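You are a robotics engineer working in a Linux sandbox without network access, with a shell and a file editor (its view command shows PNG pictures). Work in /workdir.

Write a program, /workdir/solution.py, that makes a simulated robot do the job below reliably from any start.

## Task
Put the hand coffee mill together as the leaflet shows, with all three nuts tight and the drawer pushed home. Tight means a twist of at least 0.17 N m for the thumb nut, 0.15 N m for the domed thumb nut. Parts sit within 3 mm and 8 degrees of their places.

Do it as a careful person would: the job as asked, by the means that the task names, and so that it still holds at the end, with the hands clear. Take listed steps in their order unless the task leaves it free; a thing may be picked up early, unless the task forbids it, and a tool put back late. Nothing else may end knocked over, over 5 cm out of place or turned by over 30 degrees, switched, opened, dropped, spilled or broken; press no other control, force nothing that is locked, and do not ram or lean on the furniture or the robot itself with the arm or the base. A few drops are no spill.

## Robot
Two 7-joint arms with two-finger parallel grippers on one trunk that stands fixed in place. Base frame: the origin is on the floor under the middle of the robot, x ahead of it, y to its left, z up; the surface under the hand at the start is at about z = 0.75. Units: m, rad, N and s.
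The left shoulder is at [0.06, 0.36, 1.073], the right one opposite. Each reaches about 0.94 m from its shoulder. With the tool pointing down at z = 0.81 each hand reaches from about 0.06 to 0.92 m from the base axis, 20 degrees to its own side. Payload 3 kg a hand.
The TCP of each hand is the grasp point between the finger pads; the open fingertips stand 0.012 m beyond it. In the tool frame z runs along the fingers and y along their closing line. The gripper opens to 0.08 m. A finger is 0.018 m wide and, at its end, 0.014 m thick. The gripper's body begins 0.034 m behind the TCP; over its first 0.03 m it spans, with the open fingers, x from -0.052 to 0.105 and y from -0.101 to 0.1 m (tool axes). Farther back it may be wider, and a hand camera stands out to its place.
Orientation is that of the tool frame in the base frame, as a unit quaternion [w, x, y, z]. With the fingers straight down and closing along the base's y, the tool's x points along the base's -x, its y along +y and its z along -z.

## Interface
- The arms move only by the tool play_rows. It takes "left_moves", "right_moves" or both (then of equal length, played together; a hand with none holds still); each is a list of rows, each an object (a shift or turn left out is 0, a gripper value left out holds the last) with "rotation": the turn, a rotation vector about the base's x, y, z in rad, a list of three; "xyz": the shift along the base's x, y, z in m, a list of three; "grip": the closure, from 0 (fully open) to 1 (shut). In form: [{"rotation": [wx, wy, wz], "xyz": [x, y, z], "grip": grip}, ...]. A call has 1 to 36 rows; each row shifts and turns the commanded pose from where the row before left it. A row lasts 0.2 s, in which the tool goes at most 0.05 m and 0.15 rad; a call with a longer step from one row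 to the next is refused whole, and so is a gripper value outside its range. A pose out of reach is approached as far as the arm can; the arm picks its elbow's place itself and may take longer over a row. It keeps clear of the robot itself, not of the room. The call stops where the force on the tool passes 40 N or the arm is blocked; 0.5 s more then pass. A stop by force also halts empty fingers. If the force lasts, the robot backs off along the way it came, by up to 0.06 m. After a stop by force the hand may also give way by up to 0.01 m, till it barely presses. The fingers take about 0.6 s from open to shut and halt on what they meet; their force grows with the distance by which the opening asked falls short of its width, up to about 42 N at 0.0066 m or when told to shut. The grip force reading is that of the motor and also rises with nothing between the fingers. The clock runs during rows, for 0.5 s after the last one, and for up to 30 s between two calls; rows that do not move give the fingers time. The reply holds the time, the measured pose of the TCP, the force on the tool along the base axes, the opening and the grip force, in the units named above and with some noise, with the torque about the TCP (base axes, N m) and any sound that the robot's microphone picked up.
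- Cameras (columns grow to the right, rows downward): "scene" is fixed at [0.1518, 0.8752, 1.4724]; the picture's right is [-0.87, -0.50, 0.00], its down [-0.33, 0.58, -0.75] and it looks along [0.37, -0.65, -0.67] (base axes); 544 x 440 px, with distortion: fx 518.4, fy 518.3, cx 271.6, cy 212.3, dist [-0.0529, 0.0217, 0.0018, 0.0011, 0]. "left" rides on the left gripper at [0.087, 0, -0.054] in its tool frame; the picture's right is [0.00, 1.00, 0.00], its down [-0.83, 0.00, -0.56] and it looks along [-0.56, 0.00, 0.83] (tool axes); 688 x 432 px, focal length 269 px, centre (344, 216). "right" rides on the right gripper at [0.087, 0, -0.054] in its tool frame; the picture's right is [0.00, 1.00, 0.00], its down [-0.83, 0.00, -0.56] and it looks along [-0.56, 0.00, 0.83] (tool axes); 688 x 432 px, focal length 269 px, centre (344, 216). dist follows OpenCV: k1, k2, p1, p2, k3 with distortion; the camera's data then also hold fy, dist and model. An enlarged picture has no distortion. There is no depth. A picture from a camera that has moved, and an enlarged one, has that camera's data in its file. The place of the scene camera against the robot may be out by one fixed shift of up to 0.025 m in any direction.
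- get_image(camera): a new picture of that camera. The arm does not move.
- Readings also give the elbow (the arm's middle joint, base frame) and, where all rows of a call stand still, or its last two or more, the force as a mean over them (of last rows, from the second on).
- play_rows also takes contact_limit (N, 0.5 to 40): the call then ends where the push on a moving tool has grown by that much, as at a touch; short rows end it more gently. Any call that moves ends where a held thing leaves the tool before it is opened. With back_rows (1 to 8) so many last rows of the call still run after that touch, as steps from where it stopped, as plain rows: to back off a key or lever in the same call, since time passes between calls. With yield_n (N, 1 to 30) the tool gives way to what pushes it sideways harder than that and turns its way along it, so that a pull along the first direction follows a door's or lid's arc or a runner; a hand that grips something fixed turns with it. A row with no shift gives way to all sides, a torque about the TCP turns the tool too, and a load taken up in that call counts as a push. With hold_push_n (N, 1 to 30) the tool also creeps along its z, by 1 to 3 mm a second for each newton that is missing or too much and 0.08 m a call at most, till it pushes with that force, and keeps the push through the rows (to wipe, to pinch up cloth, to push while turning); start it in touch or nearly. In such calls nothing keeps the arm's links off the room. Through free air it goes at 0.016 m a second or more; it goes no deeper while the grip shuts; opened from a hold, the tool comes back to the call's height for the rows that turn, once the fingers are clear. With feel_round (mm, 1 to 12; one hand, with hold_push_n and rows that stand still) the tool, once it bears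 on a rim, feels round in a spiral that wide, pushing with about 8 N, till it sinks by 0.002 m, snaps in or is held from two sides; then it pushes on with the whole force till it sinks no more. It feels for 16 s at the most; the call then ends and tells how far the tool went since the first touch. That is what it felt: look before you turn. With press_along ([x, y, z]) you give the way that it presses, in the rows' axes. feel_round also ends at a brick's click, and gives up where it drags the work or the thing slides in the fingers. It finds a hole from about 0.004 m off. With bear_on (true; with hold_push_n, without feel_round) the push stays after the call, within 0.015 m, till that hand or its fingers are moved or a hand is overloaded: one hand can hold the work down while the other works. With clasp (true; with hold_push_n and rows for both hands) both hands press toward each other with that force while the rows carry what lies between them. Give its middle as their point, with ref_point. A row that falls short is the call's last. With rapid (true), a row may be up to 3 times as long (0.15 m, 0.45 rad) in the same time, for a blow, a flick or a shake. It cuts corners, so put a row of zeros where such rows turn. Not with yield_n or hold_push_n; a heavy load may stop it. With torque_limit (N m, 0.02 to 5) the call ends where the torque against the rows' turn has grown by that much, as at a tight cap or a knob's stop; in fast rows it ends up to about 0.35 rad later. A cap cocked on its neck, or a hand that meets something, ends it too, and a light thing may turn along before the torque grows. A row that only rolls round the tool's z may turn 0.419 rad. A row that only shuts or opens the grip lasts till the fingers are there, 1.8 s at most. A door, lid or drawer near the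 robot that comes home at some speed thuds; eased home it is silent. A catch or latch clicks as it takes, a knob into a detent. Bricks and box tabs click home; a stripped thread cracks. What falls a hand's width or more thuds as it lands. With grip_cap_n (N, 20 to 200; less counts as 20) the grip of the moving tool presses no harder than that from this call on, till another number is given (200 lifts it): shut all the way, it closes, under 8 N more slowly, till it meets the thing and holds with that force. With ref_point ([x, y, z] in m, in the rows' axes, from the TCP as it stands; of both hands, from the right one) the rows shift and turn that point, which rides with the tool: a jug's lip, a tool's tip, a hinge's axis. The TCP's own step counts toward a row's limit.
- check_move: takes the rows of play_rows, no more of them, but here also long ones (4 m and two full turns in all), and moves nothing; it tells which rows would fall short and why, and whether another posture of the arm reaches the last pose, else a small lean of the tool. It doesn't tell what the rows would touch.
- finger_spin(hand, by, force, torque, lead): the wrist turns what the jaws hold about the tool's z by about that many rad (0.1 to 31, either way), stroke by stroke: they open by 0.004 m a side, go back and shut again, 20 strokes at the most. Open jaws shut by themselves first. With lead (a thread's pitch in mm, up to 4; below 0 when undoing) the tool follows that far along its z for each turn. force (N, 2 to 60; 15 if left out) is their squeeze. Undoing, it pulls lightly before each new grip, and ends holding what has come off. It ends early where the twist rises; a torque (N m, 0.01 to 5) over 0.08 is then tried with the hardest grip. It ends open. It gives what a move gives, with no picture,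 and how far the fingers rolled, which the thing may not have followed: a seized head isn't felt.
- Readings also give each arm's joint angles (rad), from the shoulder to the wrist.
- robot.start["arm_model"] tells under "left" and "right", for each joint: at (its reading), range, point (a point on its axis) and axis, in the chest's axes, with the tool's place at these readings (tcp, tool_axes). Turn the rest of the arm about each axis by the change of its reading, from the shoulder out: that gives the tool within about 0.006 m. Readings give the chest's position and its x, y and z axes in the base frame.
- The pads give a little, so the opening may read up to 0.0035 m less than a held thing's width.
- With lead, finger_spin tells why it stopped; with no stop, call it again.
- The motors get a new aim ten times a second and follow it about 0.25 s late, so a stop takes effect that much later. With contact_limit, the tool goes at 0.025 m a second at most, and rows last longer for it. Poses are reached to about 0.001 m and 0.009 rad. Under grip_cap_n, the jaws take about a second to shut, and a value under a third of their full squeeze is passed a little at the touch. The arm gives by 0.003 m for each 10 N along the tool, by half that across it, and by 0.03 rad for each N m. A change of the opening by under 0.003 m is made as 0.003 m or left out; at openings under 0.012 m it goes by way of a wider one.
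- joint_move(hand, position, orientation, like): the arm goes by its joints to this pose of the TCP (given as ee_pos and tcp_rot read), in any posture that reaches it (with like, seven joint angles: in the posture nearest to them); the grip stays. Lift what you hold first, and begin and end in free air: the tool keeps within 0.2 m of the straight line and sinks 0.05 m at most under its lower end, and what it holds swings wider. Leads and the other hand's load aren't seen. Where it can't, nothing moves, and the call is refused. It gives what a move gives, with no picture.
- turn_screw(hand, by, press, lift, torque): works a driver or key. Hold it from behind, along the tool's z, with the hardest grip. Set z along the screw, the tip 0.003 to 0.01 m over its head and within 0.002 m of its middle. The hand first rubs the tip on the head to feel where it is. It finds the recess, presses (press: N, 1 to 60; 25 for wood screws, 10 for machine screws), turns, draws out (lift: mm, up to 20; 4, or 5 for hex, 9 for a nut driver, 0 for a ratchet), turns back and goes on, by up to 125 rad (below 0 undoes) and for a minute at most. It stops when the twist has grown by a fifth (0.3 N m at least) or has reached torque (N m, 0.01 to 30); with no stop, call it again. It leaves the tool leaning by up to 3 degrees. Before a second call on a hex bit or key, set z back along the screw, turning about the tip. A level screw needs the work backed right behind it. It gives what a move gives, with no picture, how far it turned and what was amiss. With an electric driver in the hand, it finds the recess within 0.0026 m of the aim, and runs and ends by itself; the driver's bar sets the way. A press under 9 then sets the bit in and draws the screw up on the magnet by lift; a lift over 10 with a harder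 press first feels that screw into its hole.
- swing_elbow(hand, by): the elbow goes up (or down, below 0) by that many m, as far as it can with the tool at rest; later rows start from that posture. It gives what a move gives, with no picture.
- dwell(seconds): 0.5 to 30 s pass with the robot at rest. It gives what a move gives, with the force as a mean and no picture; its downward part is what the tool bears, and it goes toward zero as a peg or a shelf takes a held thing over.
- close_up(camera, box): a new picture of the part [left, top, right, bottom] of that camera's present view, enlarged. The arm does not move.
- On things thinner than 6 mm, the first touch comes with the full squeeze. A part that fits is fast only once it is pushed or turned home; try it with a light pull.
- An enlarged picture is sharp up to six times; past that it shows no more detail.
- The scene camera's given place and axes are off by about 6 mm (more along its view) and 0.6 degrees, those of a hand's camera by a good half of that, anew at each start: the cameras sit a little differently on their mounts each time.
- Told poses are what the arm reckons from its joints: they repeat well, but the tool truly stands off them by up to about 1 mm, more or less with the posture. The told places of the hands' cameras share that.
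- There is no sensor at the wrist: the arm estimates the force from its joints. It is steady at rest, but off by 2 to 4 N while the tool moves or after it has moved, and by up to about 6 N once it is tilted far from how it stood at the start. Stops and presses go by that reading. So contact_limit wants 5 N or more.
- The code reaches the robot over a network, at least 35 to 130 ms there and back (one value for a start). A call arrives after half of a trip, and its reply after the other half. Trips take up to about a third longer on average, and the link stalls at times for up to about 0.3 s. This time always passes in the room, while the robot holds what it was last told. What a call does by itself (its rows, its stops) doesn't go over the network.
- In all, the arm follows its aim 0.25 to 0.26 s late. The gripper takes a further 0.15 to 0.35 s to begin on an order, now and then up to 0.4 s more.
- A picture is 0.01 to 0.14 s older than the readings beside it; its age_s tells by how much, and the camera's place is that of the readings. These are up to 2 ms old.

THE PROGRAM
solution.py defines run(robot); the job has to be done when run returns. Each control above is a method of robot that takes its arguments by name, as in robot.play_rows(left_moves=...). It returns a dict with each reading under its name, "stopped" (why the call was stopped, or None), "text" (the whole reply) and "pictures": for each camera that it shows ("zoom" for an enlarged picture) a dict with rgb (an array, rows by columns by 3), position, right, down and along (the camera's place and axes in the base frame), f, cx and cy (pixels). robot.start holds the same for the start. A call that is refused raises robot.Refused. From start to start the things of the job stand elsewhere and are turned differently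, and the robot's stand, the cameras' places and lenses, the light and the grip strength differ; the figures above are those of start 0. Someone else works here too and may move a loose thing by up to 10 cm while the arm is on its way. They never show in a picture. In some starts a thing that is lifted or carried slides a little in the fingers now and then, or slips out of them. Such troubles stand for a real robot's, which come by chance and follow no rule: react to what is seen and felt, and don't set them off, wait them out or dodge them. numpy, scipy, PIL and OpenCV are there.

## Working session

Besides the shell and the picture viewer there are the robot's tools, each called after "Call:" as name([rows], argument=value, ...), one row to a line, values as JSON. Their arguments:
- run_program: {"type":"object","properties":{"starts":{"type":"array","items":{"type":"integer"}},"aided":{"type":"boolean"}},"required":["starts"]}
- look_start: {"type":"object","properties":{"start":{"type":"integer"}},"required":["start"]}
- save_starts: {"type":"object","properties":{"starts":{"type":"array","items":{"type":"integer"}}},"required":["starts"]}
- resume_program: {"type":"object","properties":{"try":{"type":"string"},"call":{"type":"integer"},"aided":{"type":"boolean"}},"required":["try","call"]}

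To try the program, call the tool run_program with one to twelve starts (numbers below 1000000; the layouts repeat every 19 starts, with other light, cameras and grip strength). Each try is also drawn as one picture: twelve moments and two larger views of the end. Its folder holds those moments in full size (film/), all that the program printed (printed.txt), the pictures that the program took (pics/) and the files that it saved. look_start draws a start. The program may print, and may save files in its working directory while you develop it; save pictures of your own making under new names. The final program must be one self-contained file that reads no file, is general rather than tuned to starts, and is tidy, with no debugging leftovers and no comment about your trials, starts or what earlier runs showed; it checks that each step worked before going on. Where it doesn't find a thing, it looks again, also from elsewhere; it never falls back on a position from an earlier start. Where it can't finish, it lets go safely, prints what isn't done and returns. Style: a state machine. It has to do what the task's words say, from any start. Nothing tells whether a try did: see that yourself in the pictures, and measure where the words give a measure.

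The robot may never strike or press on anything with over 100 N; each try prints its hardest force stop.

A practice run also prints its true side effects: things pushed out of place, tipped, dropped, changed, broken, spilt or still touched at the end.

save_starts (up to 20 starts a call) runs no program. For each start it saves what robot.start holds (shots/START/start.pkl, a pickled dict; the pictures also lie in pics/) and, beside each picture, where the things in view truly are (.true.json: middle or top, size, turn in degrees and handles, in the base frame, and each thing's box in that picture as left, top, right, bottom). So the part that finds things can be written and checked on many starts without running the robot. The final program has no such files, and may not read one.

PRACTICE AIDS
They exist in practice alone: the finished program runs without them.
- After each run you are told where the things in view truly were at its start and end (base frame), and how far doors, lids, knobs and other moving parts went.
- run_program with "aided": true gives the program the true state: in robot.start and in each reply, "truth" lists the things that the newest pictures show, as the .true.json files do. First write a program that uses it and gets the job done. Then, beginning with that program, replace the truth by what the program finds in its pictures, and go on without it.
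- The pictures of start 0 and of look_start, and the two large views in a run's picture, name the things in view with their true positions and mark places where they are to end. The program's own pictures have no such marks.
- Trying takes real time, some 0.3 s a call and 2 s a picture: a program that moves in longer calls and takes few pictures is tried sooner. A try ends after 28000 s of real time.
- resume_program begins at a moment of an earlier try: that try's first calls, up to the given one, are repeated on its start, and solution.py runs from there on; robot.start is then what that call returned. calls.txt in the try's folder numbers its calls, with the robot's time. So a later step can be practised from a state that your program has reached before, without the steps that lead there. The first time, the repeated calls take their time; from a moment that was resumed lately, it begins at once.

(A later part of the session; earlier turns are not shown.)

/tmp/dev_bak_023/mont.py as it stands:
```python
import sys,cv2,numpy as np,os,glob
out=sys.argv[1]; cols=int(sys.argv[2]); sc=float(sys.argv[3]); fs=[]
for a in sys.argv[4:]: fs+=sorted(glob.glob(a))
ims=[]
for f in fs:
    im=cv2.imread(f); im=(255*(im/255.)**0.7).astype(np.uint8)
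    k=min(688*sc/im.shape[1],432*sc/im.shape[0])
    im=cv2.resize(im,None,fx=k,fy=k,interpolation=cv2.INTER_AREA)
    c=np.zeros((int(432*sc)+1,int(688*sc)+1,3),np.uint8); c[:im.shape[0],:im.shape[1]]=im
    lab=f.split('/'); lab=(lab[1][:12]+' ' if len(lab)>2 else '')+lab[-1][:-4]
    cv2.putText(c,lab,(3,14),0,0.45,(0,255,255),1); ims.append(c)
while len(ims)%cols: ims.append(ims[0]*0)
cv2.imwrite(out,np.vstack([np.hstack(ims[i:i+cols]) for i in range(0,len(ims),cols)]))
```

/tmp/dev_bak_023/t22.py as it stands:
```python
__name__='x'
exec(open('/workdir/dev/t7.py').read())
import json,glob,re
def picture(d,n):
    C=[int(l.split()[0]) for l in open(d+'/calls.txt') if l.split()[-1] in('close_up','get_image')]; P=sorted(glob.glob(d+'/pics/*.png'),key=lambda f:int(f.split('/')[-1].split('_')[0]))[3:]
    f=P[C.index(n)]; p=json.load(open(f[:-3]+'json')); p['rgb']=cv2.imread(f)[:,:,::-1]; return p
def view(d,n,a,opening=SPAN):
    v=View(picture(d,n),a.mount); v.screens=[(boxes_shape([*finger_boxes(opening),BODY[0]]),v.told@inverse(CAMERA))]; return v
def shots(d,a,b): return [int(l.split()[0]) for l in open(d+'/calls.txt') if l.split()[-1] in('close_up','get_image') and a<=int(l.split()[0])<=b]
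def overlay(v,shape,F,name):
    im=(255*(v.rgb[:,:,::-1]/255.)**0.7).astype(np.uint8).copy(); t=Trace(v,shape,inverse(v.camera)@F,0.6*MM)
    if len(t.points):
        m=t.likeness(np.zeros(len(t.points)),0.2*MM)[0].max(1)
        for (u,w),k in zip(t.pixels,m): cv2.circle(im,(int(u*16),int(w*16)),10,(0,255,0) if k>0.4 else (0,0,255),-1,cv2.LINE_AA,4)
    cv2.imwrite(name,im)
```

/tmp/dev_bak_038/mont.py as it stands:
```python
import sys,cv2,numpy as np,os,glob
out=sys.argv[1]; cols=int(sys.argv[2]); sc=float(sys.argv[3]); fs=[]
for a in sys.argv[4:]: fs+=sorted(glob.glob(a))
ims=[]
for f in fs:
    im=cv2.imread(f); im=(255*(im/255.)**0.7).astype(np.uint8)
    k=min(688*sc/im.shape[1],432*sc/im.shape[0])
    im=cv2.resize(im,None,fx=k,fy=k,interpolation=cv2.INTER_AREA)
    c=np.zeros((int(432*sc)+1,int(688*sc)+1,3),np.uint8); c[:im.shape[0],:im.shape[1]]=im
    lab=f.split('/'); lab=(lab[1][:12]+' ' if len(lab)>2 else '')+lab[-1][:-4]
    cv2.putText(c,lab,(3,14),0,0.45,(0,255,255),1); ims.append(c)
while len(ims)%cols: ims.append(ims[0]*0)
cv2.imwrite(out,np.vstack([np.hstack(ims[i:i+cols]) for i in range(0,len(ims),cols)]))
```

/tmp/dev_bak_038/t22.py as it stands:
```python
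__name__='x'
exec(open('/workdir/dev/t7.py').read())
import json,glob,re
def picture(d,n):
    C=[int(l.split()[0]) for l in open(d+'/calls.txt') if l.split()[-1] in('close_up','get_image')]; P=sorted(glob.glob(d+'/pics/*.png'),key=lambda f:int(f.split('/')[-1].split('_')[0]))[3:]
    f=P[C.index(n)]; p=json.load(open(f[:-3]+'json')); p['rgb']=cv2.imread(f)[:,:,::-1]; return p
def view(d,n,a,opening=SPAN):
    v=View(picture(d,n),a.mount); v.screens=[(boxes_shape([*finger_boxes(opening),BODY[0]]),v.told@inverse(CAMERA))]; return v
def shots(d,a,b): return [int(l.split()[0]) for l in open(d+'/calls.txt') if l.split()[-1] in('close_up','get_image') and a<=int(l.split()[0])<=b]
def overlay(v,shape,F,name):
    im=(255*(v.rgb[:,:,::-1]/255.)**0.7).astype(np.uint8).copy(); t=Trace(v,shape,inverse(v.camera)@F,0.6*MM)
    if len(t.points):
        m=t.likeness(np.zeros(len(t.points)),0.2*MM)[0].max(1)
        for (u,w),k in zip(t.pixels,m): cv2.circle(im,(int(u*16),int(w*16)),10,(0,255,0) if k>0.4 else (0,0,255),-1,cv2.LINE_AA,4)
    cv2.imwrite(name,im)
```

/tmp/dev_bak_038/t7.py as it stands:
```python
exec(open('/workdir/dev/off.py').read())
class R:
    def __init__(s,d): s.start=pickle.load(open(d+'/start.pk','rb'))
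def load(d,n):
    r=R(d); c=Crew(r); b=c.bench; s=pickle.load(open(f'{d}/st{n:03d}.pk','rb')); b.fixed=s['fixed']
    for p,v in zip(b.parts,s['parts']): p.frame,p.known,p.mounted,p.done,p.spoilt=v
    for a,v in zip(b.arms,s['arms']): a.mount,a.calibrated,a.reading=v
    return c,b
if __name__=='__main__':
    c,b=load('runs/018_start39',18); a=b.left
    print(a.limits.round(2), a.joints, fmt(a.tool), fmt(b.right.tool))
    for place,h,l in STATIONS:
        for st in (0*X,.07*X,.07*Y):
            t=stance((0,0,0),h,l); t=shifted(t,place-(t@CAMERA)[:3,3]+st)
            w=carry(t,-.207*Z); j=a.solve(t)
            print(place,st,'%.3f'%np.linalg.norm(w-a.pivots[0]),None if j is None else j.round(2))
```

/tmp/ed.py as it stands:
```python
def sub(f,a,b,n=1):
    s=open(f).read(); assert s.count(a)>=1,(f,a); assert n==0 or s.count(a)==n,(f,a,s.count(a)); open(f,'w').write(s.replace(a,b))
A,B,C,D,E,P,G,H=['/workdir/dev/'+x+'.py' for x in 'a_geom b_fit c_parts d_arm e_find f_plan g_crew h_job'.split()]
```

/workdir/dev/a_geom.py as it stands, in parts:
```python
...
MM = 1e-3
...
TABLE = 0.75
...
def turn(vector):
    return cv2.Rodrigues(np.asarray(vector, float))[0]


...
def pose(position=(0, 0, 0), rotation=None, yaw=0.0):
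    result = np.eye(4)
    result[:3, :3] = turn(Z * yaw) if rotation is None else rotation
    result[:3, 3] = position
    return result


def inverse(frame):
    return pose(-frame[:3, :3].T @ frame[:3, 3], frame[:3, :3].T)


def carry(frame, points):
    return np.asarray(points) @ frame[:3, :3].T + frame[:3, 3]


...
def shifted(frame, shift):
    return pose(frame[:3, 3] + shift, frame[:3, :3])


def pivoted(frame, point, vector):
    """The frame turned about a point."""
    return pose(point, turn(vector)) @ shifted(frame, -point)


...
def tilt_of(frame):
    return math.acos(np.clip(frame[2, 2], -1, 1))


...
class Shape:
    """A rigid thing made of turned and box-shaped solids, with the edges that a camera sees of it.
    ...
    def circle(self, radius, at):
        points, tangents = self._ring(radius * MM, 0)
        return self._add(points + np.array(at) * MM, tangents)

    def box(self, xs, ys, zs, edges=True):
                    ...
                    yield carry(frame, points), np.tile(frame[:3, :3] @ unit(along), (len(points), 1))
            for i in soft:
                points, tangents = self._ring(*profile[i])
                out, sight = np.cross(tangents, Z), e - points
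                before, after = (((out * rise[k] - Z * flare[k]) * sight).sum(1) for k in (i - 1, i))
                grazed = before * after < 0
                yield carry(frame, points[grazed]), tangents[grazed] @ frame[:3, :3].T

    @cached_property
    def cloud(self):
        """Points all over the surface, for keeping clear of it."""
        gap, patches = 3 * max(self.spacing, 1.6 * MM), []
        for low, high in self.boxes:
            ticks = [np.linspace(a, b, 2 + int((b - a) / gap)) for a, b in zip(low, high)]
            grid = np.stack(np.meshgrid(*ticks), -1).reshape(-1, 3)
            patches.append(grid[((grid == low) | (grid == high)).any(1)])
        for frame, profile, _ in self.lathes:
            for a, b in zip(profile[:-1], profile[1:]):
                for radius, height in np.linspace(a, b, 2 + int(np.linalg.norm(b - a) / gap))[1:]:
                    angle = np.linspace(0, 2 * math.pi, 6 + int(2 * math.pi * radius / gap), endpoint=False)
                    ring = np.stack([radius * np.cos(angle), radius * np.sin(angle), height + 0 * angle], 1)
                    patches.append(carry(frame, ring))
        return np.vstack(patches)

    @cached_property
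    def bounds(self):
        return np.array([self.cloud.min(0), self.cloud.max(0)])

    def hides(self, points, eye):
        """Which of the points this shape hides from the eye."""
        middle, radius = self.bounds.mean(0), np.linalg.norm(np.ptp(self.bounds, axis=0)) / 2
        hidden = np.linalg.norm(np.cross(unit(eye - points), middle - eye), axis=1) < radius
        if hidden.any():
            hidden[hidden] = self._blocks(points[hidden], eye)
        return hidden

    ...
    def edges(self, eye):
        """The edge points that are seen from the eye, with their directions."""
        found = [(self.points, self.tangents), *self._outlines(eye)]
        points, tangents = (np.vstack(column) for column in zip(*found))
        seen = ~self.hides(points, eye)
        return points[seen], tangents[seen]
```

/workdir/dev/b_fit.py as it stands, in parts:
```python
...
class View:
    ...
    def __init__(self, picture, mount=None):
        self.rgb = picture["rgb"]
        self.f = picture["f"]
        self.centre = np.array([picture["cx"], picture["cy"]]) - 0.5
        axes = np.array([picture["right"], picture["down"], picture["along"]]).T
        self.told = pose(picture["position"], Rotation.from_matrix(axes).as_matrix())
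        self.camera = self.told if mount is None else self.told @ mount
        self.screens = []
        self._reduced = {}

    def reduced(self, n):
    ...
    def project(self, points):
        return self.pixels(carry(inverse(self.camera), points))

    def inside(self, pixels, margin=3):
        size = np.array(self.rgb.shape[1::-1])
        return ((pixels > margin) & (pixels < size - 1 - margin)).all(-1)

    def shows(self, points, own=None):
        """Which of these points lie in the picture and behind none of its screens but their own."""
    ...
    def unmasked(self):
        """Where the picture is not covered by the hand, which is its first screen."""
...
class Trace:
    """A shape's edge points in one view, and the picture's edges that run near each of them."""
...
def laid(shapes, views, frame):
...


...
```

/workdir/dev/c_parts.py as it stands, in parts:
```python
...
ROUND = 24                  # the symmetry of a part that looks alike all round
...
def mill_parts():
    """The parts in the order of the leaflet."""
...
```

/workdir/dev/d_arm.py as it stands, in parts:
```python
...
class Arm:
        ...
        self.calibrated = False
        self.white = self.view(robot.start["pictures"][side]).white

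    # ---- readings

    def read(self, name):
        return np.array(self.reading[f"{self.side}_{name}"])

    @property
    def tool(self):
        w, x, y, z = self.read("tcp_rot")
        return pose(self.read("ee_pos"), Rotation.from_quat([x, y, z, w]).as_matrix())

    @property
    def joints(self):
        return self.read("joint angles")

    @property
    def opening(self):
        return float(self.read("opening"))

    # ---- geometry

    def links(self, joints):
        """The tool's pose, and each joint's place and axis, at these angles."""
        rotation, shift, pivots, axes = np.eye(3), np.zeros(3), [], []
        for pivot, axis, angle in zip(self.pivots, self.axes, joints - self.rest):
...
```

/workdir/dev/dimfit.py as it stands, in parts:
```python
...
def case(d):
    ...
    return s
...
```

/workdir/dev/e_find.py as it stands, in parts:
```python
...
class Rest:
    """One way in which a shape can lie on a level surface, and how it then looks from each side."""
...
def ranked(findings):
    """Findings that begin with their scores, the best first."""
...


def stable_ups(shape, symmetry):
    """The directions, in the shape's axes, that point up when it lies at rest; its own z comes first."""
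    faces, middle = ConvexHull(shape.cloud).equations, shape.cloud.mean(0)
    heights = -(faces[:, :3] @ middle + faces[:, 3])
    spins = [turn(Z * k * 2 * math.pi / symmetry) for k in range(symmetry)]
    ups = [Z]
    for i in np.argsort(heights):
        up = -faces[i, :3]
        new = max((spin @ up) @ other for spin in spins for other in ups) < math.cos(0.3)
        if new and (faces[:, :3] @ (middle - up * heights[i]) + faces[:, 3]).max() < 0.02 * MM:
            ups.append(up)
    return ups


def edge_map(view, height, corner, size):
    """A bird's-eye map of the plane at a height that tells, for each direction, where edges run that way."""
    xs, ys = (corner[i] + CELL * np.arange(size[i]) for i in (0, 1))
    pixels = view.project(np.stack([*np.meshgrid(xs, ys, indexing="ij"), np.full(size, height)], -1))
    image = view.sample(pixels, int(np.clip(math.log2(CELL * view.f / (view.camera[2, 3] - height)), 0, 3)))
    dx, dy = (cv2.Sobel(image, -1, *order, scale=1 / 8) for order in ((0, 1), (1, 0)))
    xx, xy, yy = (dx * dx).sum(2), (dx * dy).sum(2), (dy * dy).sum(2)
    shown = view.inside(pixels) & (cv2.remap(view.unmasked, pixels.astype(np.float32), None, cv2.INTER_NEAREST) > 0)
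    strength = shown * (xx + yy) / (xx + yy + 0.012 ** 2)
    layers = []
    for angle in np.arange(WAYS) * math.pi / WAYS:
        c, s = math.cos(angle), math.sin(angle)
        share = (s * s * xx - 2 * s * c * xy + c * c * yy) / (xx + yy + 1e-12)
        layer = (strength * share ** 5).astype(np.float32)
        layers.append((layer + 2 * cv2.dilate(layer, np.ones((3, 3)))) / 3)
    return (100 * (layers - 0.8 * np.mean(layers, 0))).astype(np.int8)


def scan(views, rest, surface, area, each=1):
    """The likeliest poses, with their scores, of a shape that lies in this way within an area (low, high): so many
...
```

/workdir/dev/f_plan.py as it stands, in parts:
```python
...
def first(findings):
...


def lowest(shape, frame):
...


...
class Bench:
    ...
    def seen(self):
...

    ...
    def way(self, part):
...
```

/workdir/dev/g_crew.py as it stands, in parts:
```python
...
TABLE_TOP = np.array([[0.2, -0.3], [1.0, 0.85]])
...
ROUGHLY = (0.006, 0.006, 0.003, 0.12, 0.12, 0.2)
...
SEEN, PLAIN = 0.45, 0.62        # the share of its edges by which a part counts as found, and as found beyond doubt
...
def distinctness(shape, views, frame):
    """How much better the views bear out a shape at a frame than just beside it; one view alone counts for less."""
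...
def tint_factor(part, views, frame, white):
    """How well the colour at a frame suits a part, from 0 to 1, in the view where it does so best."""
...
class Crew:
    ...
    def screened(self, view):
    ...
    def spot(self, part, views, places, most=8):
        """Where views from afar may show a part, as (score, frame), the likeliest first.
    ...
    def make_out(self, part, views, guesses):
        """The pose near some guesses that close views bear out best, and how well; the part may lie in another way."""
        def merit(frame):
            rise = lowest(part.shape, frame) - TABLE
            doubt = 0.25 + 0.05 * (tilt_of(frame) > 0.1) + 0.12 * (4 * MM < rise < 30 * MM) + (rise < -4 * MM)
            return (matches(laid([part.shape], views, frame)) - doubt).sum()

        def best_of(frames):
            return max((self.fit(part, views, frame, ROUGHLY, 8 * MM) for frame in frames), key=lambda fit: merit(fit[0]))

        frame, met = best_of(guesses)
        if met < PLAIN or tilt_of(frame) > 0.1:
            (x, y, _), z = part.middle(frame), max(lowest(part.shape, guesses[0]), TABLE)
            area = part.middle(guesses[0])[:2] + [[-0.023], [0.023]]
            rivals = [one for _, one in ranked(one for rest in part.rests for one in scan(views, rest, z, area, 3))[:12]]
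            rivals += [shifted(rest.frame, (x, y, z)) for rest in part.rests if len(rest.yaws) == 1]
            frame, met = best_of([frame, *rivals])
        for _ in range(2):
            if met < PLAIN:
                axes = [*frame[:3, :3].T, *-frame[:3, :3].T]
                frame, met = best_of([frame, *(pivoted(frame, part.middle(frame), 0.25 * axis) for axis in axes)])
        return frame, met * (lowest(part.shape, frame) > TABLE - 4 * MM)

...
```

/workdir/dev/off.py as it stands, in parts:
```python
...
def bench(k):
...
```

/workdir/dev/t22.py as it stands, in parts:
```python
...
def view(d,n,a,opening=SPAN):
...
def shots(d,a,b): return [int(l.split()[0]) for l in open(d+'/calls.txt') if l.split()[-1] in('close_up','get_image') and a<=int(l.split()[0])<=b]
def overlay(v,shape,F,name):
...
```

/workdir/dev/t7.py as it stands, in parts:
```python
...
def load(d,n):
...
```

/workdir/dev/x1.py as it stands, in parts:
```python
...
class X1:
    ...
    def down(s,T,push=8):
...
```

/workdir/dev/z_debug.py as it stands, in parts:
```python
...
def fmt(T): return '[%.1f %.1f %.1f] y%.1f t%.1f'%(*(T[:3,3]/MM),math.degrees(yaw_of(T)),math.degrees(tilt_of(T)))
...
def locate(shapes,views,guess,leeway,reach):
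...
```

View /tmp/m1.png

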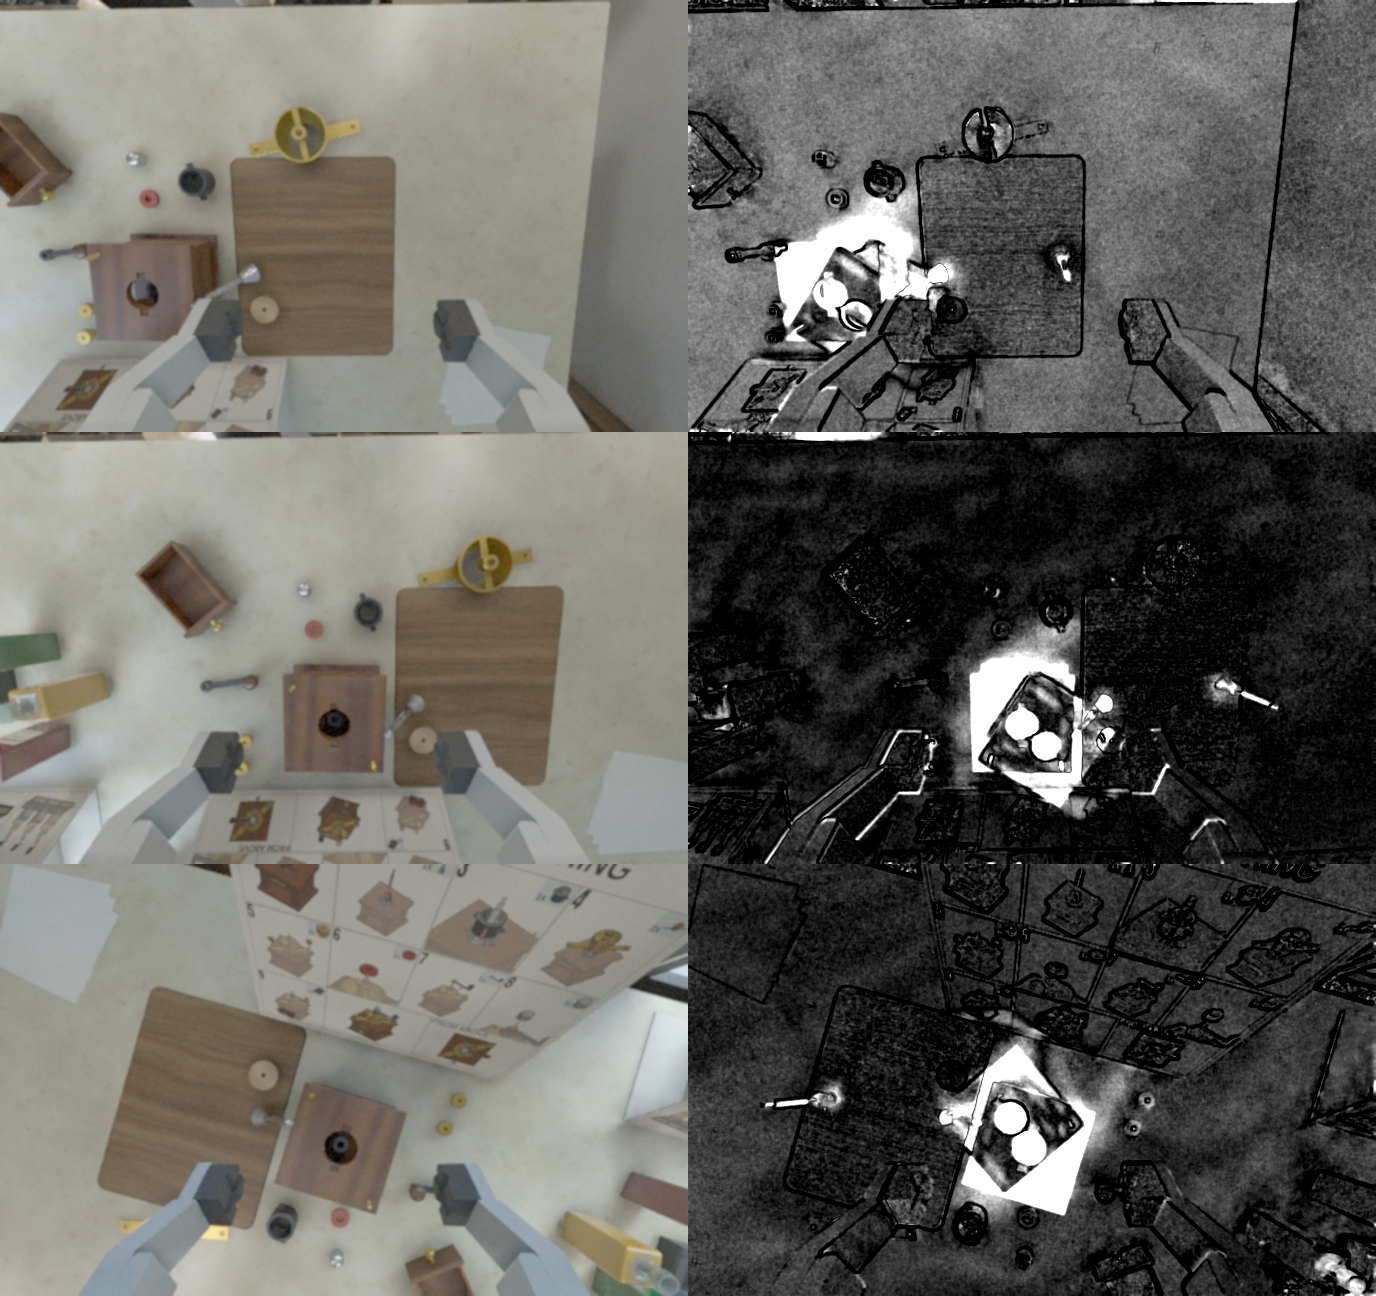

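```bash
cd /workdir && python3 - <<'E'
exec(open('/tmp/ed.py').read())
sub(E,'''def stable_ups(shape, symmetry):
    """The directions, in the shape's axes, that point up when it lies at rest; its own z comes first."""
    faces, middle = ConvexHull(shape.cloud).equations, shape.cloud.mean(0)
    heights = -(faces[:, :3] @ middle + faces[:, 3])
    spins = [turn(Z * k * 2 * math.pi / symmetry) for k in range(symmetry)]
    ups = [Z]
    for i in np.argsort(heights):
        up = -faces[i, :3]
        new = max((spin @ up) @ other for spin in spins for other in ups) < math.cos(0.3)
        if new and (faces[:, :3] @ (middle - up * heights[i]) + faces[:, 3]).max() < 0.02 * MM:
            ups.append(up)
    return ups
''','''def thinned(ups, symmetry, angle):
    """Those directions in a shape's axes that differ by an angle from all before them, given its symmetry."""
    spins, kept = np.array([turn(Z * k * 2 * math.pi / symmetry) for k in range(symmetry)]), []
    for up in ups:
        if all((spins @ up @ other).max() < math.cos(angle) for other in kept):
            kept.append(up)
    return kept


def stable_ups(shape):
    """The directions, in the shape's axes, that point up when it lies at rest; the lowest ways to lie come first."""
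    faces, middle = ConvexHull(shape.cloud).equations, shape.cloud.mean(0)
    heights = -(faces[:, :3] @ middle + faces[:, 3])
    return [-faces[i, :3] for i in np.argsort(heights)
            if (faces[:, :3] @ (middle + faces[i, :3] * heights[i]) + faces[:, 3]).max() < 0.02 * MM]
''')
sub(E,'''def edge_map(view, height, corner, size):
    """A bird's-eye map of the plane at a height that tells, for each direction, where edges run that way."""
''','''def edge_layers(view, height, corner, size):
    """A bird's-eye map of the plane at a height that tells, for each direction, where edges run that way."""
''')
sub(E,'''(cv2.remap(view.unmasked, pixels.astype(np.float32), None, cv2.INTER_NEAREST) > 0)''','''(cv2.remap(view.unexplained, pixels.astype(np.float32), None, cv2.INTER_NEAREST) > 0)''')
sub(E,'''    return (100 * (layers - 0.8 * np.mean(layers, 0))).astype(np.int8)
''','''    return np.array(layers)


def edge_map(view, *plane):
    """The layers of the edges that have come since an earlier view, if there is one, with tangles played down."""
    layers = edge_layers(view, *plane)
    if view.earlier:
        layers = np.maximum(layers - edge_layers(view.earlier, *plane), 0)
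    return (100 * (layers - 0.8 * layers.mean(0))).astype(np.int8)
''')
sub(B,'''        self.screens = []
''','''        self.screens = []
        self.earlier = None         # a view from the same place, taken before the thing that is sought came there
''')
sub(B,'''    @property
    def white(self):''','''    @property
    def unexplained(self):
        """Where the picture shows neither the hand nor an edge of its other screens."""
        mask = np.ones_like(self.unmasked)
        for shape, frame in self.screens[1:]:
            pixels = self.project(carry(frame, shape.edges(carry(inverse(frame), self.camera[:3, 3]))[0]))
            mask[tuple(np.round(pixels[self.inside(pixels), ::-1]).astype(int).T)] = 0
        return cv2.erode(mask, np.ones((5, 5))) & self.unmasked

    @property
    def white(self):''')
sub(C,'''    @cached_property
    def rests(self):
        ups = [up for up in stable_ups(self.shape, self.symmetry) if not (self.reversible and up[2] < -0.9)]
        return [Rest(self.shape, up, self.symmetry) for up in ups]
''','''    @cached_property
    def rests(self):
        """The ways in which it can lie by itself, upright first."""
        ups = thinned([Z, *stable_ups(self.shape)], self.symmetry, 0.3)
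        return [Rest(self.shape, up, self.symmetry) for up in ups if not (self.reversible and up[2] < -0.9)]

    @cached_property
    def leans(self):
        """The ways between those, in which it lies only when propped against something."""
        spiral = [turn(Z * 2.4 * k) @ turn(Y * math.acos(1 - k / 200)) @ Z for k in range(200 if self.reversible else 400)]
        ups = thinned([rest.up for rest in self.rests] + spiral, self.symmetry, 0.3 if self.symmetry == ROUND else 0.45)
        return [Rest(self.shape, up, self.symmetry) for up in ups if all(up is not rest.up for rest in self.rests)]
''')
E
cat > dev/t35.py <<'E'
exec(open('/workdir/dev/t22.py').read())
for q in mill_parts()[1:]: t0=time.time(); print(q.name,len(q.rests),len(q.leans),'%.1f'%(time.time()-t0),end='; ')
d='runs/039_start99'; c,b=load(d,269); p=b.spindle
A=[view(d,n,b.left) for n in shots(d,0,40)][:18:3]; B=[view(d,n,b.left) for n in shots(d,225,260)][:18:3]
for e in (0,1):
    for a,v in zip(A,B): v.earlier=a if e else None
    for nm,R,ar in (('rests',p.rests,TABLE_TOP),('leans',p.leans,b.case.frame[:2,3]+[[-.168],[.168]])):
        t0=time.time(); r=c.spot(p,B,[(x,TABLE,ar) for x in R],14); print(e,nm,'%.1fs'%(time.time()-t0),[(round(s,2),fmt(f)) for s,f in r[:4]])
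E
OMP_NUM_THREADS=1 python3 dev/t35.py; sed -n '/^class Shape/,$p' dev/a_geom.py | sed -n '/def edges/,$p' | head -70
```

```text
spindle 3 7 0.0; ring burr 10 16 0.0; hopper 9 18 0.0; first thumb nut 4 7 0.0; second thumb nut 4 7 0.0; collar 2 4 0.0; crank 8 37 0.0; domed nut 3 8 0.0; drawer 7 35 0.0; 0 rests 6.6s [(np.float64(0.14), '[824.7 210.9 768.4] yaw 89.2 tilt 97.67'), (np.float64(0.14), '[821.1 445.8 769.7] yaw -87.8 tilt 97.64'), (np.float64(0.13), '[821.6 411.4 768.8] yaw -87.6 tilt 97.71'), (np.float64(0.13), '[820.4 479.9 764.8] yaw -87.4 tilt 97.76')]
0 leans 6.9s [(np.float64(0.29), '[591.5 180.7 760.4] yaw 165.9 tilt 67.67'), (np.float64(0.25), '[595.3 329.4 760.1] yaw -25.8 tilt 67.69'), (np.float64(0.23), '[595.7 335.1 760.8] yaw -26.2 tilt 67.64'), (np.float64(0.23), '[594.8 340.3 753.1] yaw -14.0 tilt 51.00')]
1 rests 7.2s [(np.float64(0.26), '[723.8 370.8 767.7] yaw -88.6 tilt 97.68'), (np.float64(0.2), '[713.2 173.2 767.8] yaw 176.2 tilt 97.69'), (np.float64(0.15), '[577.2 158.1 769.3] yaw 85.9 tilt 97.65'), (np.float64(0.15), '[574.3 172.3 767.9] yaw 4.5 tilt 97.67')]
1 leans 7.0s [(np.float64(0.29), '[591.5 180.7 760.4] yaw 165.9 tilt 67.67'), (np.float64(0.28), '[583.3 175.3 801.0] yaw 143.6 tilt 114.53'), (np.float64(0.25), '[594.5 188.4 754.1] yaw -172.8 tilt 50.96'), (np.float64(0.24), '[593.4 227.3 751.5] yaw 153.5 tilt 17.27')]
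    def edges(self, eye):
        """The edge points that are seen from the eye, with their directions."""
        found = [(self.points, self.tangents), *self._outlines(eye)]
        points, tangents = (np.vstack(column) for column in zip(*found))
        seen = ~self.hides(points, eye)
        return points[seen], tangents[seen]
```

```bash
cd /workdir && python3 - <<'E'
exec(open('/tmp/ed.py').read())
s=open(G).read()
i=s.index("        frame, met = best_of(guesses)\n"); j=s.index("        for _ in range(2):\n            if met < PLAIN:")
s=s[:i]+'''        def rivals(rests):
            found = ranked(one for rest in rests for one in scan(views, rest, z, start[:2] + [[-0.047], [0.047]], 3))
            return [one for _, one in found[:12]]

        frame, met = best_of(guesses)
        (x, y, _), start, z = part.middle(frame), part.middle(guesses[0]), max(lowest(part.shape, guesses[0]), TABLE)
        if met < PLAIN or tilt_of(frame) > 0.1:
            round_ones = (shifted(rest.frame, (x, y, z)) for rest in part.rests if len(rest.yaws) == 1)
            frame, met = best_of([frame, *rivals(part.rests), *round_ones])
        if met < (SEEN + PLAIN) / 2:
            frame, met = best_of([frame, *rivals(part.leans)])
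'''+s[j:]
open(G,'w').write(s)
E
OMP_NUM_THREADS=1 python3 dev/t34.py 039_start99:{179,85,107} 038_start99:{200,240,244,317,183} 037_start89:433 031_start89:{545,573} 038_start101:{142,182,515} 038_start94:{76,99} 031_start92:{593,752} 031_start84:471; sed -n '/^class Shape/,/def edges/p' dev/a_geom.py | head -120
```

```text
039_start99:179 spindle old  0.27 [654.9 413.5 764.9] y18.9 t91.0 | new 0.63 [651.4 401.4 751.8] yaw -18.4 tilt 39.67 2.3s
039_start99:85 spindle old  0.60 [641.7 444.7 767.5] y5.1 t90.3 | new 0.60 [641.7 444.7 767.5] yaw 5.1 tilt 90.29 2.0s
039_start99:107 spindle old  0.57 [635.7 631.5 768.7] y-149.9 t97.1 | new 0.57 [635.7 631.5 768.7] yaw -85.5 tilt 97.12 2.0s
038_start99:200 first thumb nut old  0.34 [815.7 126.8 767.2] y-151.3 t177.4 | new 0.70 [808.6 134.3 754.7] yaw 8.7 tilt 48.95 1.0s
038_start99:240 first thumb nut old  0.36 [815.1 127.7 750.1] y1.8 t24.0 | new 0.70 [808.5 134.1 754.7] yaw 8.6 tilt 48.97 1.0s
038_start99:244 first thumb nut old  0.35 [816.4 126.7 766.4] y-166.3 t177.4 | new 0.67 [808.8 134.2 754.1] yaw 8.7 tilt 48.88 1.0s
038_start99:317 first thumb nut old  0.67 [808.7 134.4 754.6] y8.7 t48.9 | new 0.67 [808.7 134.4 754.6] yaw 8.7 tilt 48.90 1.0s
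038_start99:183 first thumb nut old  0.38 [733.5 211.4 761.8] y-75.4 t101.6 | new 0.67 [708.2 201.7 759.1] yaw 90.6 tilt 72.41 1.8s
037_start89:433 domed nut old  0.00 [822.1 -82.2 763.4] y-143.9 t178.9 | new 0.60 [822.1 -82.0 749.8] yaw 0.0 tilt 0.47 1.6s
031_start89:545 crank old  0.65 [404.8 209.0 763.4] y-82.5 t161.4 | new 0.65 [404.8 209.0 763.4] yaw -82.5 tilt 161.43 2.0s
031_start89:573 crank old  0.64 [404.8 209.0 763.0] y-82.6 t161.5 | new 0.64 [404.8 208.9 763.0] yaw -82.5 tilt 161.40 2.0s
038_start101:142 ring burr old  0.72 [617.4 351.2 774.1] y65.0 t89.9 | new 0.72 [617.4 351.2 774.1] yaw 65.0 tilt 89.88 8.1s
038_start101:182 second thumb nut old  0.59 [396.5 319.0 770.5] y-165.7 t179.7 | new 0.59 [396.5 319.0 770.5] yaw -165.7 tilt 179.70 1.7s
038_start101:515 second thumb nut old  0.36 [616.0 648.8 752.9] y120.2 t59.6 | new 0.51 [660.3 640.9 758.9] yaw 15.8 tilt 71.02 2.6s
038_start94:76 spindle old  0.61 [499.5 385.9 768.1] y-1.8 t97.6 | new 0.61 [499.5 385.9 768.1] yaw -1.7 tilt 97.59 2.0s
038_start94:99 spindle old  0.55 [432.8 439.4 767.9] y-24.7 t97.6 | new 0.55 [432.8 439.4 767.9] yaw -24.1 tilt 97.61 2.0s
031_start92:593 drawer old  0.68 [615.0 179.3 755.4] y-2.5 t7.0 | new 0.36 [595.2 220.1 871.0] yaw 177.6 tilt 108.63 5.1s
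031_start92:752 drawer old  0.66 [621.9 346.8 804.8] y-3.6 t173.1 | new 0.66 [621.9 346.8 804.8] yaw -3.6 tilt 173.12 7.3s
031_start84:471 domed nut old  0.59 [529.4 368.4 750.0] y-28.7 t1.1 | new 0.59 [529.4 368.4 750.1] yaw -14.3 tilt 1.04 2.0s
class Shape:
    """A rigid thing made of turned and box-shaped solids, with the edges that a camera sees of it.

    Measures are given in mm and kept in m.
    """

    def __init__(self, spacing=1.0):
        self.spacing = spacing * MM
        self.points, self.tangents = np.zeros((0, 3)), np.zeros((0, 3))
        self.lathes, self.boxes = [], []

    def _add(self, points, tangents):
        self.points = np.vstack([self.points, points])
        self.tangents = np.vstack([self.tangents, np.broadcast_to(tangents, points.shape)])
        return self

    def _shares(self, length, least=2):
        count = max(least, int(length / self.spacing))
        return (np.arange(count) + 0.5) / count

    def _ring(self, radius, height):
        angle = 2 * math.pi * self._shares(2 * math.pi * radius, 12)
        out = np.stack([np.cos(angle), np.sin(angle), 0 * angle], 1)
        return out * radius + Z * height, np.cross(Z, out)

    def line(self, *corners):
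        for a, b in zip(np.array(corners[:-1]) * MM, np.array(corners[1:]) * MM):
            self._add(a + np.outer(self._shares(np.linalg.norm(b - a)), b - a), unit(b - a))
        return self

    def circle(self, radius, at):
        points, tangents = self._ring(radius * MM, 0)
        return self._add(points + np.array(at) * MM, tangents)

    def box(self, xs, ys, zs, edges=True):
        self.boxes.append(np.sort([xs, ys, zs]).T * MM)
        if edges:
            for z in zs:
                self.line(*[(xs[i], ys[j], z) for i, j in ((0, 0), (0, 1), (1, 1), (1, 0), (0, 0))])
            for x in xs:
                for y in ys:
                    self.line((x, y, zs[0]), (x, y, zs[1]))
        return self

    def lathe(self, profile, at=(0, 0, 0), rotation=None, soft=()):
        """A turned solid from its (radius, height) corners; the soft ones show only in outline."""
        frame = pose(np.array(at) * MM, rotation)
        profile = np.array(profile) * MM
        self.lathes.append((frame, profile, soft))
        for i, (radius, height) in enumerate(profile):
            closes = i == len(profile) - 1 and np.allclose(profile[0], profile[-1])
            if radius > 0 and i not in soft and not closes:
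                points, tangents = self._ring(radius, height)
                self._add(carry(frame, points), tangents @ frame[:3, :3].T)
        return self

    def _outlines(self, eye):
        """Where the sight lines from the eye graze the turned solids."""
        for frame, profile, soft in self.lathes:
            e = carry(inverse(frame), eye)
            far, bearing = max(math.hypot(e[0], e[1]), 1e-9), math.atan2(e[1], e[0])
            rise, flare = np.diff(profile[:, 1]), np.diff(profile[:, 0])
            for (r, z), dr, dz in zip(profile, flare, rise):
                cosine = (r + dr / dz * (e[2] - z)) / far if abs(dz) > 0.4 * MM else 2
                for angle in (bearing + s * math.acos(cosine) for s in (-1, 1) if abs(cosine) < 1):
                    along = level(angle) * dr + Z * dz
                    points = level(angle) * r + Z * z + np.outer(self._shares(math.hypot(dr, dz), 1), along)
                    yield carry(frame, points), np.tile(frame[:3, :3] @ unit(along), (len(points), 1))
            for i in soft:
                points, tangents = self._ring(*profile[i])
                out, sight = np.cross(tangents, Z), e - points
                before, after = (((out * rise[k] - Z * flare[k]) * sight).sum(1) for k in (i - 1, i))
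                grazed = before * after < 0
                yield carry(frame, points[grazed]), tangents[grazed] @ frame[:3, :3].T

    @cached_property
    def cloud(self):
        """Points all over the surface, for keeping clear of it."""
        gap, patches = 3 * max(self.spacing, 1.6 * MM), []
        for low, high in self.boxes:
            ticks = [np.linspace(a, b, 2 + int((b - a) / gap)) for a, b in zip(low, high)]
            grid = np.stack(np.meshgrid(*ticks), -1).reshape(-1, 3)
            patches.append(grid[((grid == low) | (grid == high)).any(1)])
        for frame, profile, _ in self.lathes:
            for a, b in zip(profile[:-1], profile[1:]):
                for radius, height in np.linspace(a, b, 2 + int(np.linalg.norm(b - a) / gap))[1:]:
                    angle = np.linspace(0, 2 * math.pi, 6 + int(2 * math.pi * radius / gap), endpoint=False)
                    ring = np.stack([radius * np.cos(angle), radius * np.sin(angle), height + 0 * angle], 1)
                    patches.append(carry(frame, ring))
        return np.vstack(patches)

    @cached_property
    def bounds(self):
        return np.array([self.cloud.min(0), self.cloud.max(0)])

    def hides(self, points, eye):
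        """Which of the points this shape hides from the eye."""
        middle, radius = self.bounds.mean(0), np.linalg.norm(np.ptp(self.bounds, axis=0)) / 2
        hidden = np.linalg.norm(np.cross(unit(eye - points), middle - eye), axis=1) < radius
        if hidden.any():
            hidden[hidden] = self._blocks(points[hidden], eye)
        return hidden

    def _blocks(self, points, eye):
        skin = 0.6 * MM
        ways = unit(eye - points)
        reach = np.linalg.norm(eye - points, axis=1)
        hidden = np.zeros(len(points), bool)
        with np.errstate(divide="ignore", invalid="ignore"):
            for low, high in self.boxes:
                a, b = (low + 0.05 * MM - points) / ways, (high - 0.05 * MM - points) / ways
                enter, leave = np.minimum(a, b).max(1), np.maximum(a, b).min(1)
                hidden |= (leave > np.maximum(enter, skin)) & (enter < reach)
            for frame, profile, _ in self.lathes:
                o, d = carry(inverse(frame), points), ways @ frame[:3, :3]
                oo, od, dd = ((u[:, :2] * v[:, :2]).sum(1) for u, v in ((o, o), (o, d), (d, d)))
                for (r0, z0), (r1, z1) in zip(profile[:-1], profile[1:]):
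                    if abs(z1 - z0) < 1e-6:
                        t = (z0 - o[:, 2]) / d[:, 2]
                        r = np.sqrt(oo + 2 * t * od + t * t * dd)
```

```bash
cd /workdir && python3 - <<'E'
exec(open('/tmp/ed.py').read())
s=open(G).read()
i=s.index("        frame, met = best_of(guesses)\n"); j=s.index("        return frame, met * (lowest")
s=s[:i]+'''        def refined(frames):
            frame, met = best_of(frames)
            for _ in range(2):
                if met < PLAIN:
                    axes = [*frame[:3, :3].T, *-frame[:3, :3].T]
                    frame, met = best_of([frame, *(pivoted(frame, part.middle(frame), 0.25 * axis) for axis in axes)])
            return frame, met

        frame, met = best_of(guesses)
        (x, y, _), start, z = part.middle(frame), part.middle(guesses[0]), max(lowest(part.shape, guesses[0]), TABLE)
        if met < PLAIN or tilt_of(frame) > 0.1:
            round_ones = (shifted(rest.frame, (x, y, z)) for rest in part.rests if len(rest.yaws) == 1)
            frame, met = refined([frame, *rivals(part.rests), *round_ones])
        if met < (SEEN + PLAIN) / 2:
            frame, met = refined([frame, *rivals(part.leans)])
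'''+s[j:]
open(G,'w').write(s)
E
cat > dev/t35.py <<'E'
exec(open('/workdir/dev/t22.py').read())
d='runs/039_start99'; c,b=load(d,269); p=b.spindle
V=[c.screened(view(d,k,b.left)) for k in shots(d,171,179)][-2:]
T,m=c.make_out(p,V,[pose((.654,.356,TABLE))]); print(fmt(T),m,p.middle(T))
A=[view(d,n,b.left) for n in shots(d,0,40)][:18:3]; B=[c.screened(view(d,n,b.left)) for n in shots(d,225,260)][:18:3]
for a,v in zip(A,B): v.earlier=a
print('true',distinctness(p.shape,B,T),distinctness(p.shape,B,locate([p.shape],B,T,ROUGHLY,6*MM)[0]),[round(v.shows(carry(T,p.shape.points[::9])).mean(),2) for v in B])
for nm,R,ar in (('rests',p.rests,TABLE_TOP),('leans',p.leans,b.case.frame[:2,3]+[[-.168],[.168]])):
    F=ranked(e for x in R for e in scan(B,x,TABLE,ar))
    for s,f in F[:7]:
        g=locate([p.shape],B,f,ROUGHLY,6*MM)[0]; print(nm,'%.2f'%s,fmt(f),'dist %.2f'%distinctness(p.shape,B,g),fmt(g))
d='runs/038_start101'; c,b=load(d,506); p=b.nuts[1]; p.known=False
V=[c.screened(view(d,k,b.left)) for k in shots(d,507,515)][-2:]
T,m=c.make_out(p,V,[pose((.6135,.649,TABLE))]); print(fmt(T),m,tint_factor(p,V,T,np.array([200,200,190.])),[len(Trace(*x,MM).points) for x in laid([p.shape],V,T)])
for j,v in enumerate(V): overlay(v,p.shape,T,'/tmp/o%d.png'%j)
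E
OMP_NUM_THREADS=1 python3 dev/t35.py
```

```text
[651.5 401.4 751.5] yaw -18.4 tilt 39.59 0.6233203132314733 [0.66449053 0.36635055 0.79665569]
true 0.26883322610598115 0.28257271714317556 [np.float64(0.85), np.float64(1.0), np.float64(0.47), np.float64(0.47), np.float64(1.0), np.float64(0.79)]
rests 0.37 [593.7 156.0 768.1] yaw 91.7 tilt 97.67 dist 0.19 [591.4 155.6 772.1] yaw 89.8 tilt 102.73
rests 0.36 [576.9 156.2 768.1] yaw 84.9 tilt 97.67 dist 0.19 [577.2 158.3 770.3] yaw 85.8 tilt 95.41
rests 0.35 [593.7 314.0 768.1] yaw -91.7 tilt 97.67 dist 0.28 [591.0 316.5 770.7] yaw -90.2 tilt 96.25
rests 0.34 [590.6 186.6 768.1] yaw 98.5 tilt 97.67 dist 0.07 [590.4 187.9 766.8] yaw 95.8 tilt 99.80
rests 0.29 [655.9 392.0 750.0] yaw 0.0 tilt 0.00 dist 0.08 [654.8 391.1 752.9] yaw 0.0 tilt 3.18
rests 0.28 [578.1 322.6 768.1] yaw 3.4 tilt 97.67 dist 0.16 [584.4 318.7 768.9] yaw 7.8 tilt 96.21
rests 0.28 [576.1 170.6 768.1] yaw 3.4 tilt 97.67 dist 0.17 [573.3 173.0 768.2] yaw 168.2 tilt 89.66
leans 0.42 [593.6 320.5 752.2] yaw 102.7 tilt 34.41 dist 0.09 [595.4 320.6 751.2] yaw 103.4 tilt 33.89
leans 0.41 [588.8 178.9 760.3] yaw 164.0 tilt 67.67 dist 0.30 [591.5 180.4 760.9] yaw 166.0 tilt 68.09
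leans 0.40 [665.6 382.5 752.2] yaw -169.7 tilt 34.41 dist 0.07 [661.8 384.7 746.7] yaw -172.7 tilt 31.77
leans 0.40 [583.2 257.7 752.2] yaw -53.0 tilt 34.41 dist 0.14 [582.6 254.5 751.2] yaw -53.3 tilt 33.42
leans 0.40 [588.8 180.9 760.3] yaw 164.0 tilt 67.67 dist 0.29 [591.8 180.8 760.4] yaw 166.0 tilt 67.92
leans 0.39 [594.3 232.5 751.2] yaw 150.9 tilt 17.25 dist 0.21 [594.4 226.7 750.2] yaw 151.4 tilt 18.70
leans 0.39 [583.2 259.7 752.2] yaw -53.0 tilt 34.41 dist 0.13 [585.1 258.8 749.6] yaw -55.2 tilt 33.02Traceback (most recent call last):
  File "/workdir/dev/t35.py", line 12, in <module>
    d='runs/038_start101'; c,b=load(d,506); p=b.nuts[1]; p.known=False
                               ~~~~^^^^^^^
  File "<string>", line 5, in load
TypeError: 'list' object is not callable
```

```bash
cd /workdir && python3 - <<'E'
exec(open('/tmp/ed.py').read())
sub(A,'''    @cached_property
    def bounds(self):''','''    @cached_property
    def creases(self):
        """Points along the edges of its boxes, even those that are too faint for fitting."""
        return np.vstack([self.points, *(Shape(1.5).box(*box.T / MM).points for box in self.boxes)])

    @cached_property
    def bounds(self):''')
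s=open(B).read()
i=s.index("    @property\n    def unexplained"); j=s.index("    @property\n    def white")
s=s[:i]+'''    def put_behind(self, screens):
        """Takes note of the known things in front of the camera, and of where the picture shows no edge of theirs."""
        self.screens[1:], self.unexplained = screens, self.unmasked.copy()
        for shape, frame in screens:
            eye = carry(inverse(frame), self.camera[:3, 3])
            points = np.vstack([shape.edges(eye)[0], shape.creases[~shape.hides(shape.creases, eye)]])
            pixels = self.project(carry(frame, points))
            for pixel in pixels[self.inside(pixels)].round().astype(int):
                cv2.circle(self.unexplained, pixel.tolist(), int(1.5 + 1.5 * MM * self.f / np.linalg.norm(eye)), 0, -1)

'''+s[j:]
open(B,'w').write(s)
E
sed -n '/def look/,/^    def /p' dev/d_arm.py; grep -n "screens" dev/[a-h]_*.py
```

```text
    def look(self, points=None):
        """A picture of the hand's camera, enlarged round the points if there are any."""
        if points is None:
            picture = self.call("get_image", camera=self.side)["pictures"][self.side]
        else:
            lens = self.robot.start["pictures"][self.side]
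            size = np.array(lens["rgb"].shape[1::-1])
            seen = carry(inverse(self.tool @ CAMERA @ self.mount), points)
            pixels = [lens["cx"], lens["cy"]] + lens["f"] * seen[:, :2] / np.maximum(seen[:, 2:], 0.01)
            pixels = np.clip(pixels, 0, size)
            half = size / 2 * np.clip((np.ptp(pixels, axis=0) / size).max(), 1 / 6, 0.99)
            middle = np.clip((pixels.min(0) + pixels.max(0)) / 2, half, size - half)
            box = [int(round(edge)) for edge in (*(middle - half), *(middle + half))]
            picture = self.call("close_up", camera=self.side, box=box)["pictures"]["zoom"]
        return self.view(picture)

    def view(self, picture):
dev/b_fit.py:15:        self.screens = []
dev/b_fit.py:40:        """Which of these points lie in the picture and behind none of its screens but their own."""
dev/b_fit.py:42:        for shape, frame in self.screens:
dev/b_fit.py:52:        shape, frame = self.screens[0]
dev/b_fit.py:58:    def put_behind(self, screens):
dev/b_fit.py:60:        self.screens[1:], self.unexplained = screens, self.unmasked.copy()
dev/b_fit.py:61:        for shape, frame in screens:
dev/d_arm.py:354:        view.screens = [(boxes_shape([*finger_boxes(self.opening), BODY[0]]), self.tool)]
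dev/g_crew.py:110:        view.screens[1:] = [(part.shape, part.frame) for part in self.bench.seen()]
dev/g_crew.py:207:        view.screens = [screen for screen in view.screens if screen[0] is not spindle.shape]
```

```bash
cd /workdir && python3 - <<'E'
exec(open('/tmp/ed.py').read())
s=open(B).read()
i=s.index("    def put_behind"); j=s.index("    @property\n    def white")
s=s[:i]+'''    def put_behind(self, screens):
        """Takes note of the things, as (shape, frame), that stand in front of the camera besides the hand."""
        self.screens[1:], self._unexplained = screens, None
        return self

    @property
    def unexplained(self):
        """Where the picture shows neither the hand nor an edge of its other screens."""
        if self._unexplained is None:
            self._unexplained = self.unmasked.copy()
            for shape, frame in self.screens[1:]:
                eye = carry(inverse(frame), self.camera[:3, 3])
                points = np.vstack([shape.edges(eye)[0], shape.creases[~shape.hides(shape.creases, eye)]])
                pixels, radius = self.project(carry(frame, points)), int(1.5 + 1.5 * MM * self.f / np.linalg.norm(eye))
                for pixel in pixels[self.inside(pixels)].round().astype(int):
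                    cv2.circle(self._unexplained, pixel.tolist(), radius, 0, -1)
        return self._unexplained

'''+s[j:]
s=s.replace("        self._reduced = {}\n","        self._reduced, self._unexplained = {}, None\n")
open(B,'w').write(s)
sub(G,'''        view.screens[1:] = [(part.shape, part.frame) for part in self.bench.seen()]
        return view
''','''        return view.put_behind([(part.shape, part.frame) for part in self.bench.seen()])
''')
sub(A,"return np.vstack([self.points, *(Shape(1.5).box(*box.T / MM).points for box in self.boxes)])","return np.vstack([np.zeros((0, 3)), *(Shape(1.5).box(*box.T / MM).points for box in self.boxes)])")
sub('dev/t35.py',"A=[view","VA=[view"); sub('dev/t35.py',"zip(A,B)","zip(VA,B)")
sub('dev/t35.py',"    F=ranked","    FF=ranked"); sub('dev/t35.py',"in F[:7]","in FF[:7]")
sub('dev/t35.py',"for nm,R,ar in","for nm,RR,ar in"); sub('dev/t35.py',"for x in R for","for x in RR for")
E
OMP_NUM_THREADS=1 python3 dev/t35.py;  python3 dev/mont.py /tmp/m1.png 2 0.7 /tmp/o0.png /tmp/o1.png
```

```text
[651.5 401.4 751.5] yaw -18.4 tilt 39.59 0.6233203132314733 [0.66449053 0.36635055 0.79665569]
true 0.26883322610598115 0.28257271714317556 [np.float64(0.85), np.float64(1.0), np.float64(0.47), np.float64(0.47), np.float64(1.0), np.float64(0.79)]
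rests 0.29 [655.9 392.0 750.0] yaw 0.0 tilt 0.00 dist 0.08 [654.8 391.1 752.9] yaw 0.0 tilt 3.18
rests 0.28 [723.7 372.0 768.1] yaw -91.7 tilt 97.67 dist 0.30 [723.8 371.5 766.3] yaw -88.6 tilt 99.32
rests 0.27 [624.1 367.4 768.1] yaw -3.4 tilt 97.67 dist 0.04 [624.2 373.5 767.9] yaw -4.1 tilt 91.93
rests 0.26 [827.6 349.1 768.1] yaw 173.2 tilt 97.67 dist 0.06 [828.4 350.1 757.1] yaw 172.7 tilt 90.93
rests 0.25 [636.1 382.5 768.1] yaw 30.6 tilt 97.67 dist 0.07 [636.1 381.0 768.4] yaw 29.5 tilt 96.78
rests 0.25 [841.6 349.1 768.1] yaw 173.2 tilt 97.67 dist 0.06 [840.1 357.2 766.4] yaw 175.5 tilt 94.94
rests 0.24 [622.1 426.0 867.3] yaw 180.0 tilt 180.00 dist 0.05 [618.7 424.1 868.1] yaw 180.0 tilt 176.60
leans 0.40 [665.6 382.5 752.2] yaw -169.7 tilt 34.41 dist 0.07 [661.8 384.7 746.7] yaw -172.7 tilt 31.77
leans 0.39 [649.6 407.8 754.5] yaw 18.9 tilt 50.95 dist 0.22 [650.3 402.5 751.5] yaw 18.6 tilt 42.79
leans 0.37 [649.8 395.0 751.2] yaw 165.9 tilt 17.25 dist 0.06 [647.1 400.1 751.1] yaw 166.9 tilt 12.79
leans 0.37 [650.9 400.7 752.2] yaw -14.0 tilt 34.41 dist 0.22 [651.4 400.2 750.7] yaw -13.7 tilt 36.61
leans 0.35 [649.4 258.8 851.2] yaw -123.9 tilt 148.76 dist 0.11 [647.6 257.7 850.9] yaw -124.6 tilt 150.43
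leans 0.34 [644.3 384.5 751.2] yaw 150.9 tilt 17.25 dist 0.05 [649.0 380.1 755.3] yaw 151.6 tilt 19.80
leans 0.33 [687.3 348.1 829.3] yaw 151.9 tilt 131.68 dist 0.09 [687.4 351.9 824.0] yaw 152.1 tilt 133.39Traceback (most recent call last):
  File "/workdir/dev/t35.py", line 12, in <module>
    d='runs/038_start101'; c,b=load(d,506); p=b.nuts[1]; p.known=False
                               ~~~~^^^^^^^
  File "<string>", line 5, in load
FileNotFoundError: [Errno 2] No such file or directory: 'runs/038_start101/st506.pk'
```

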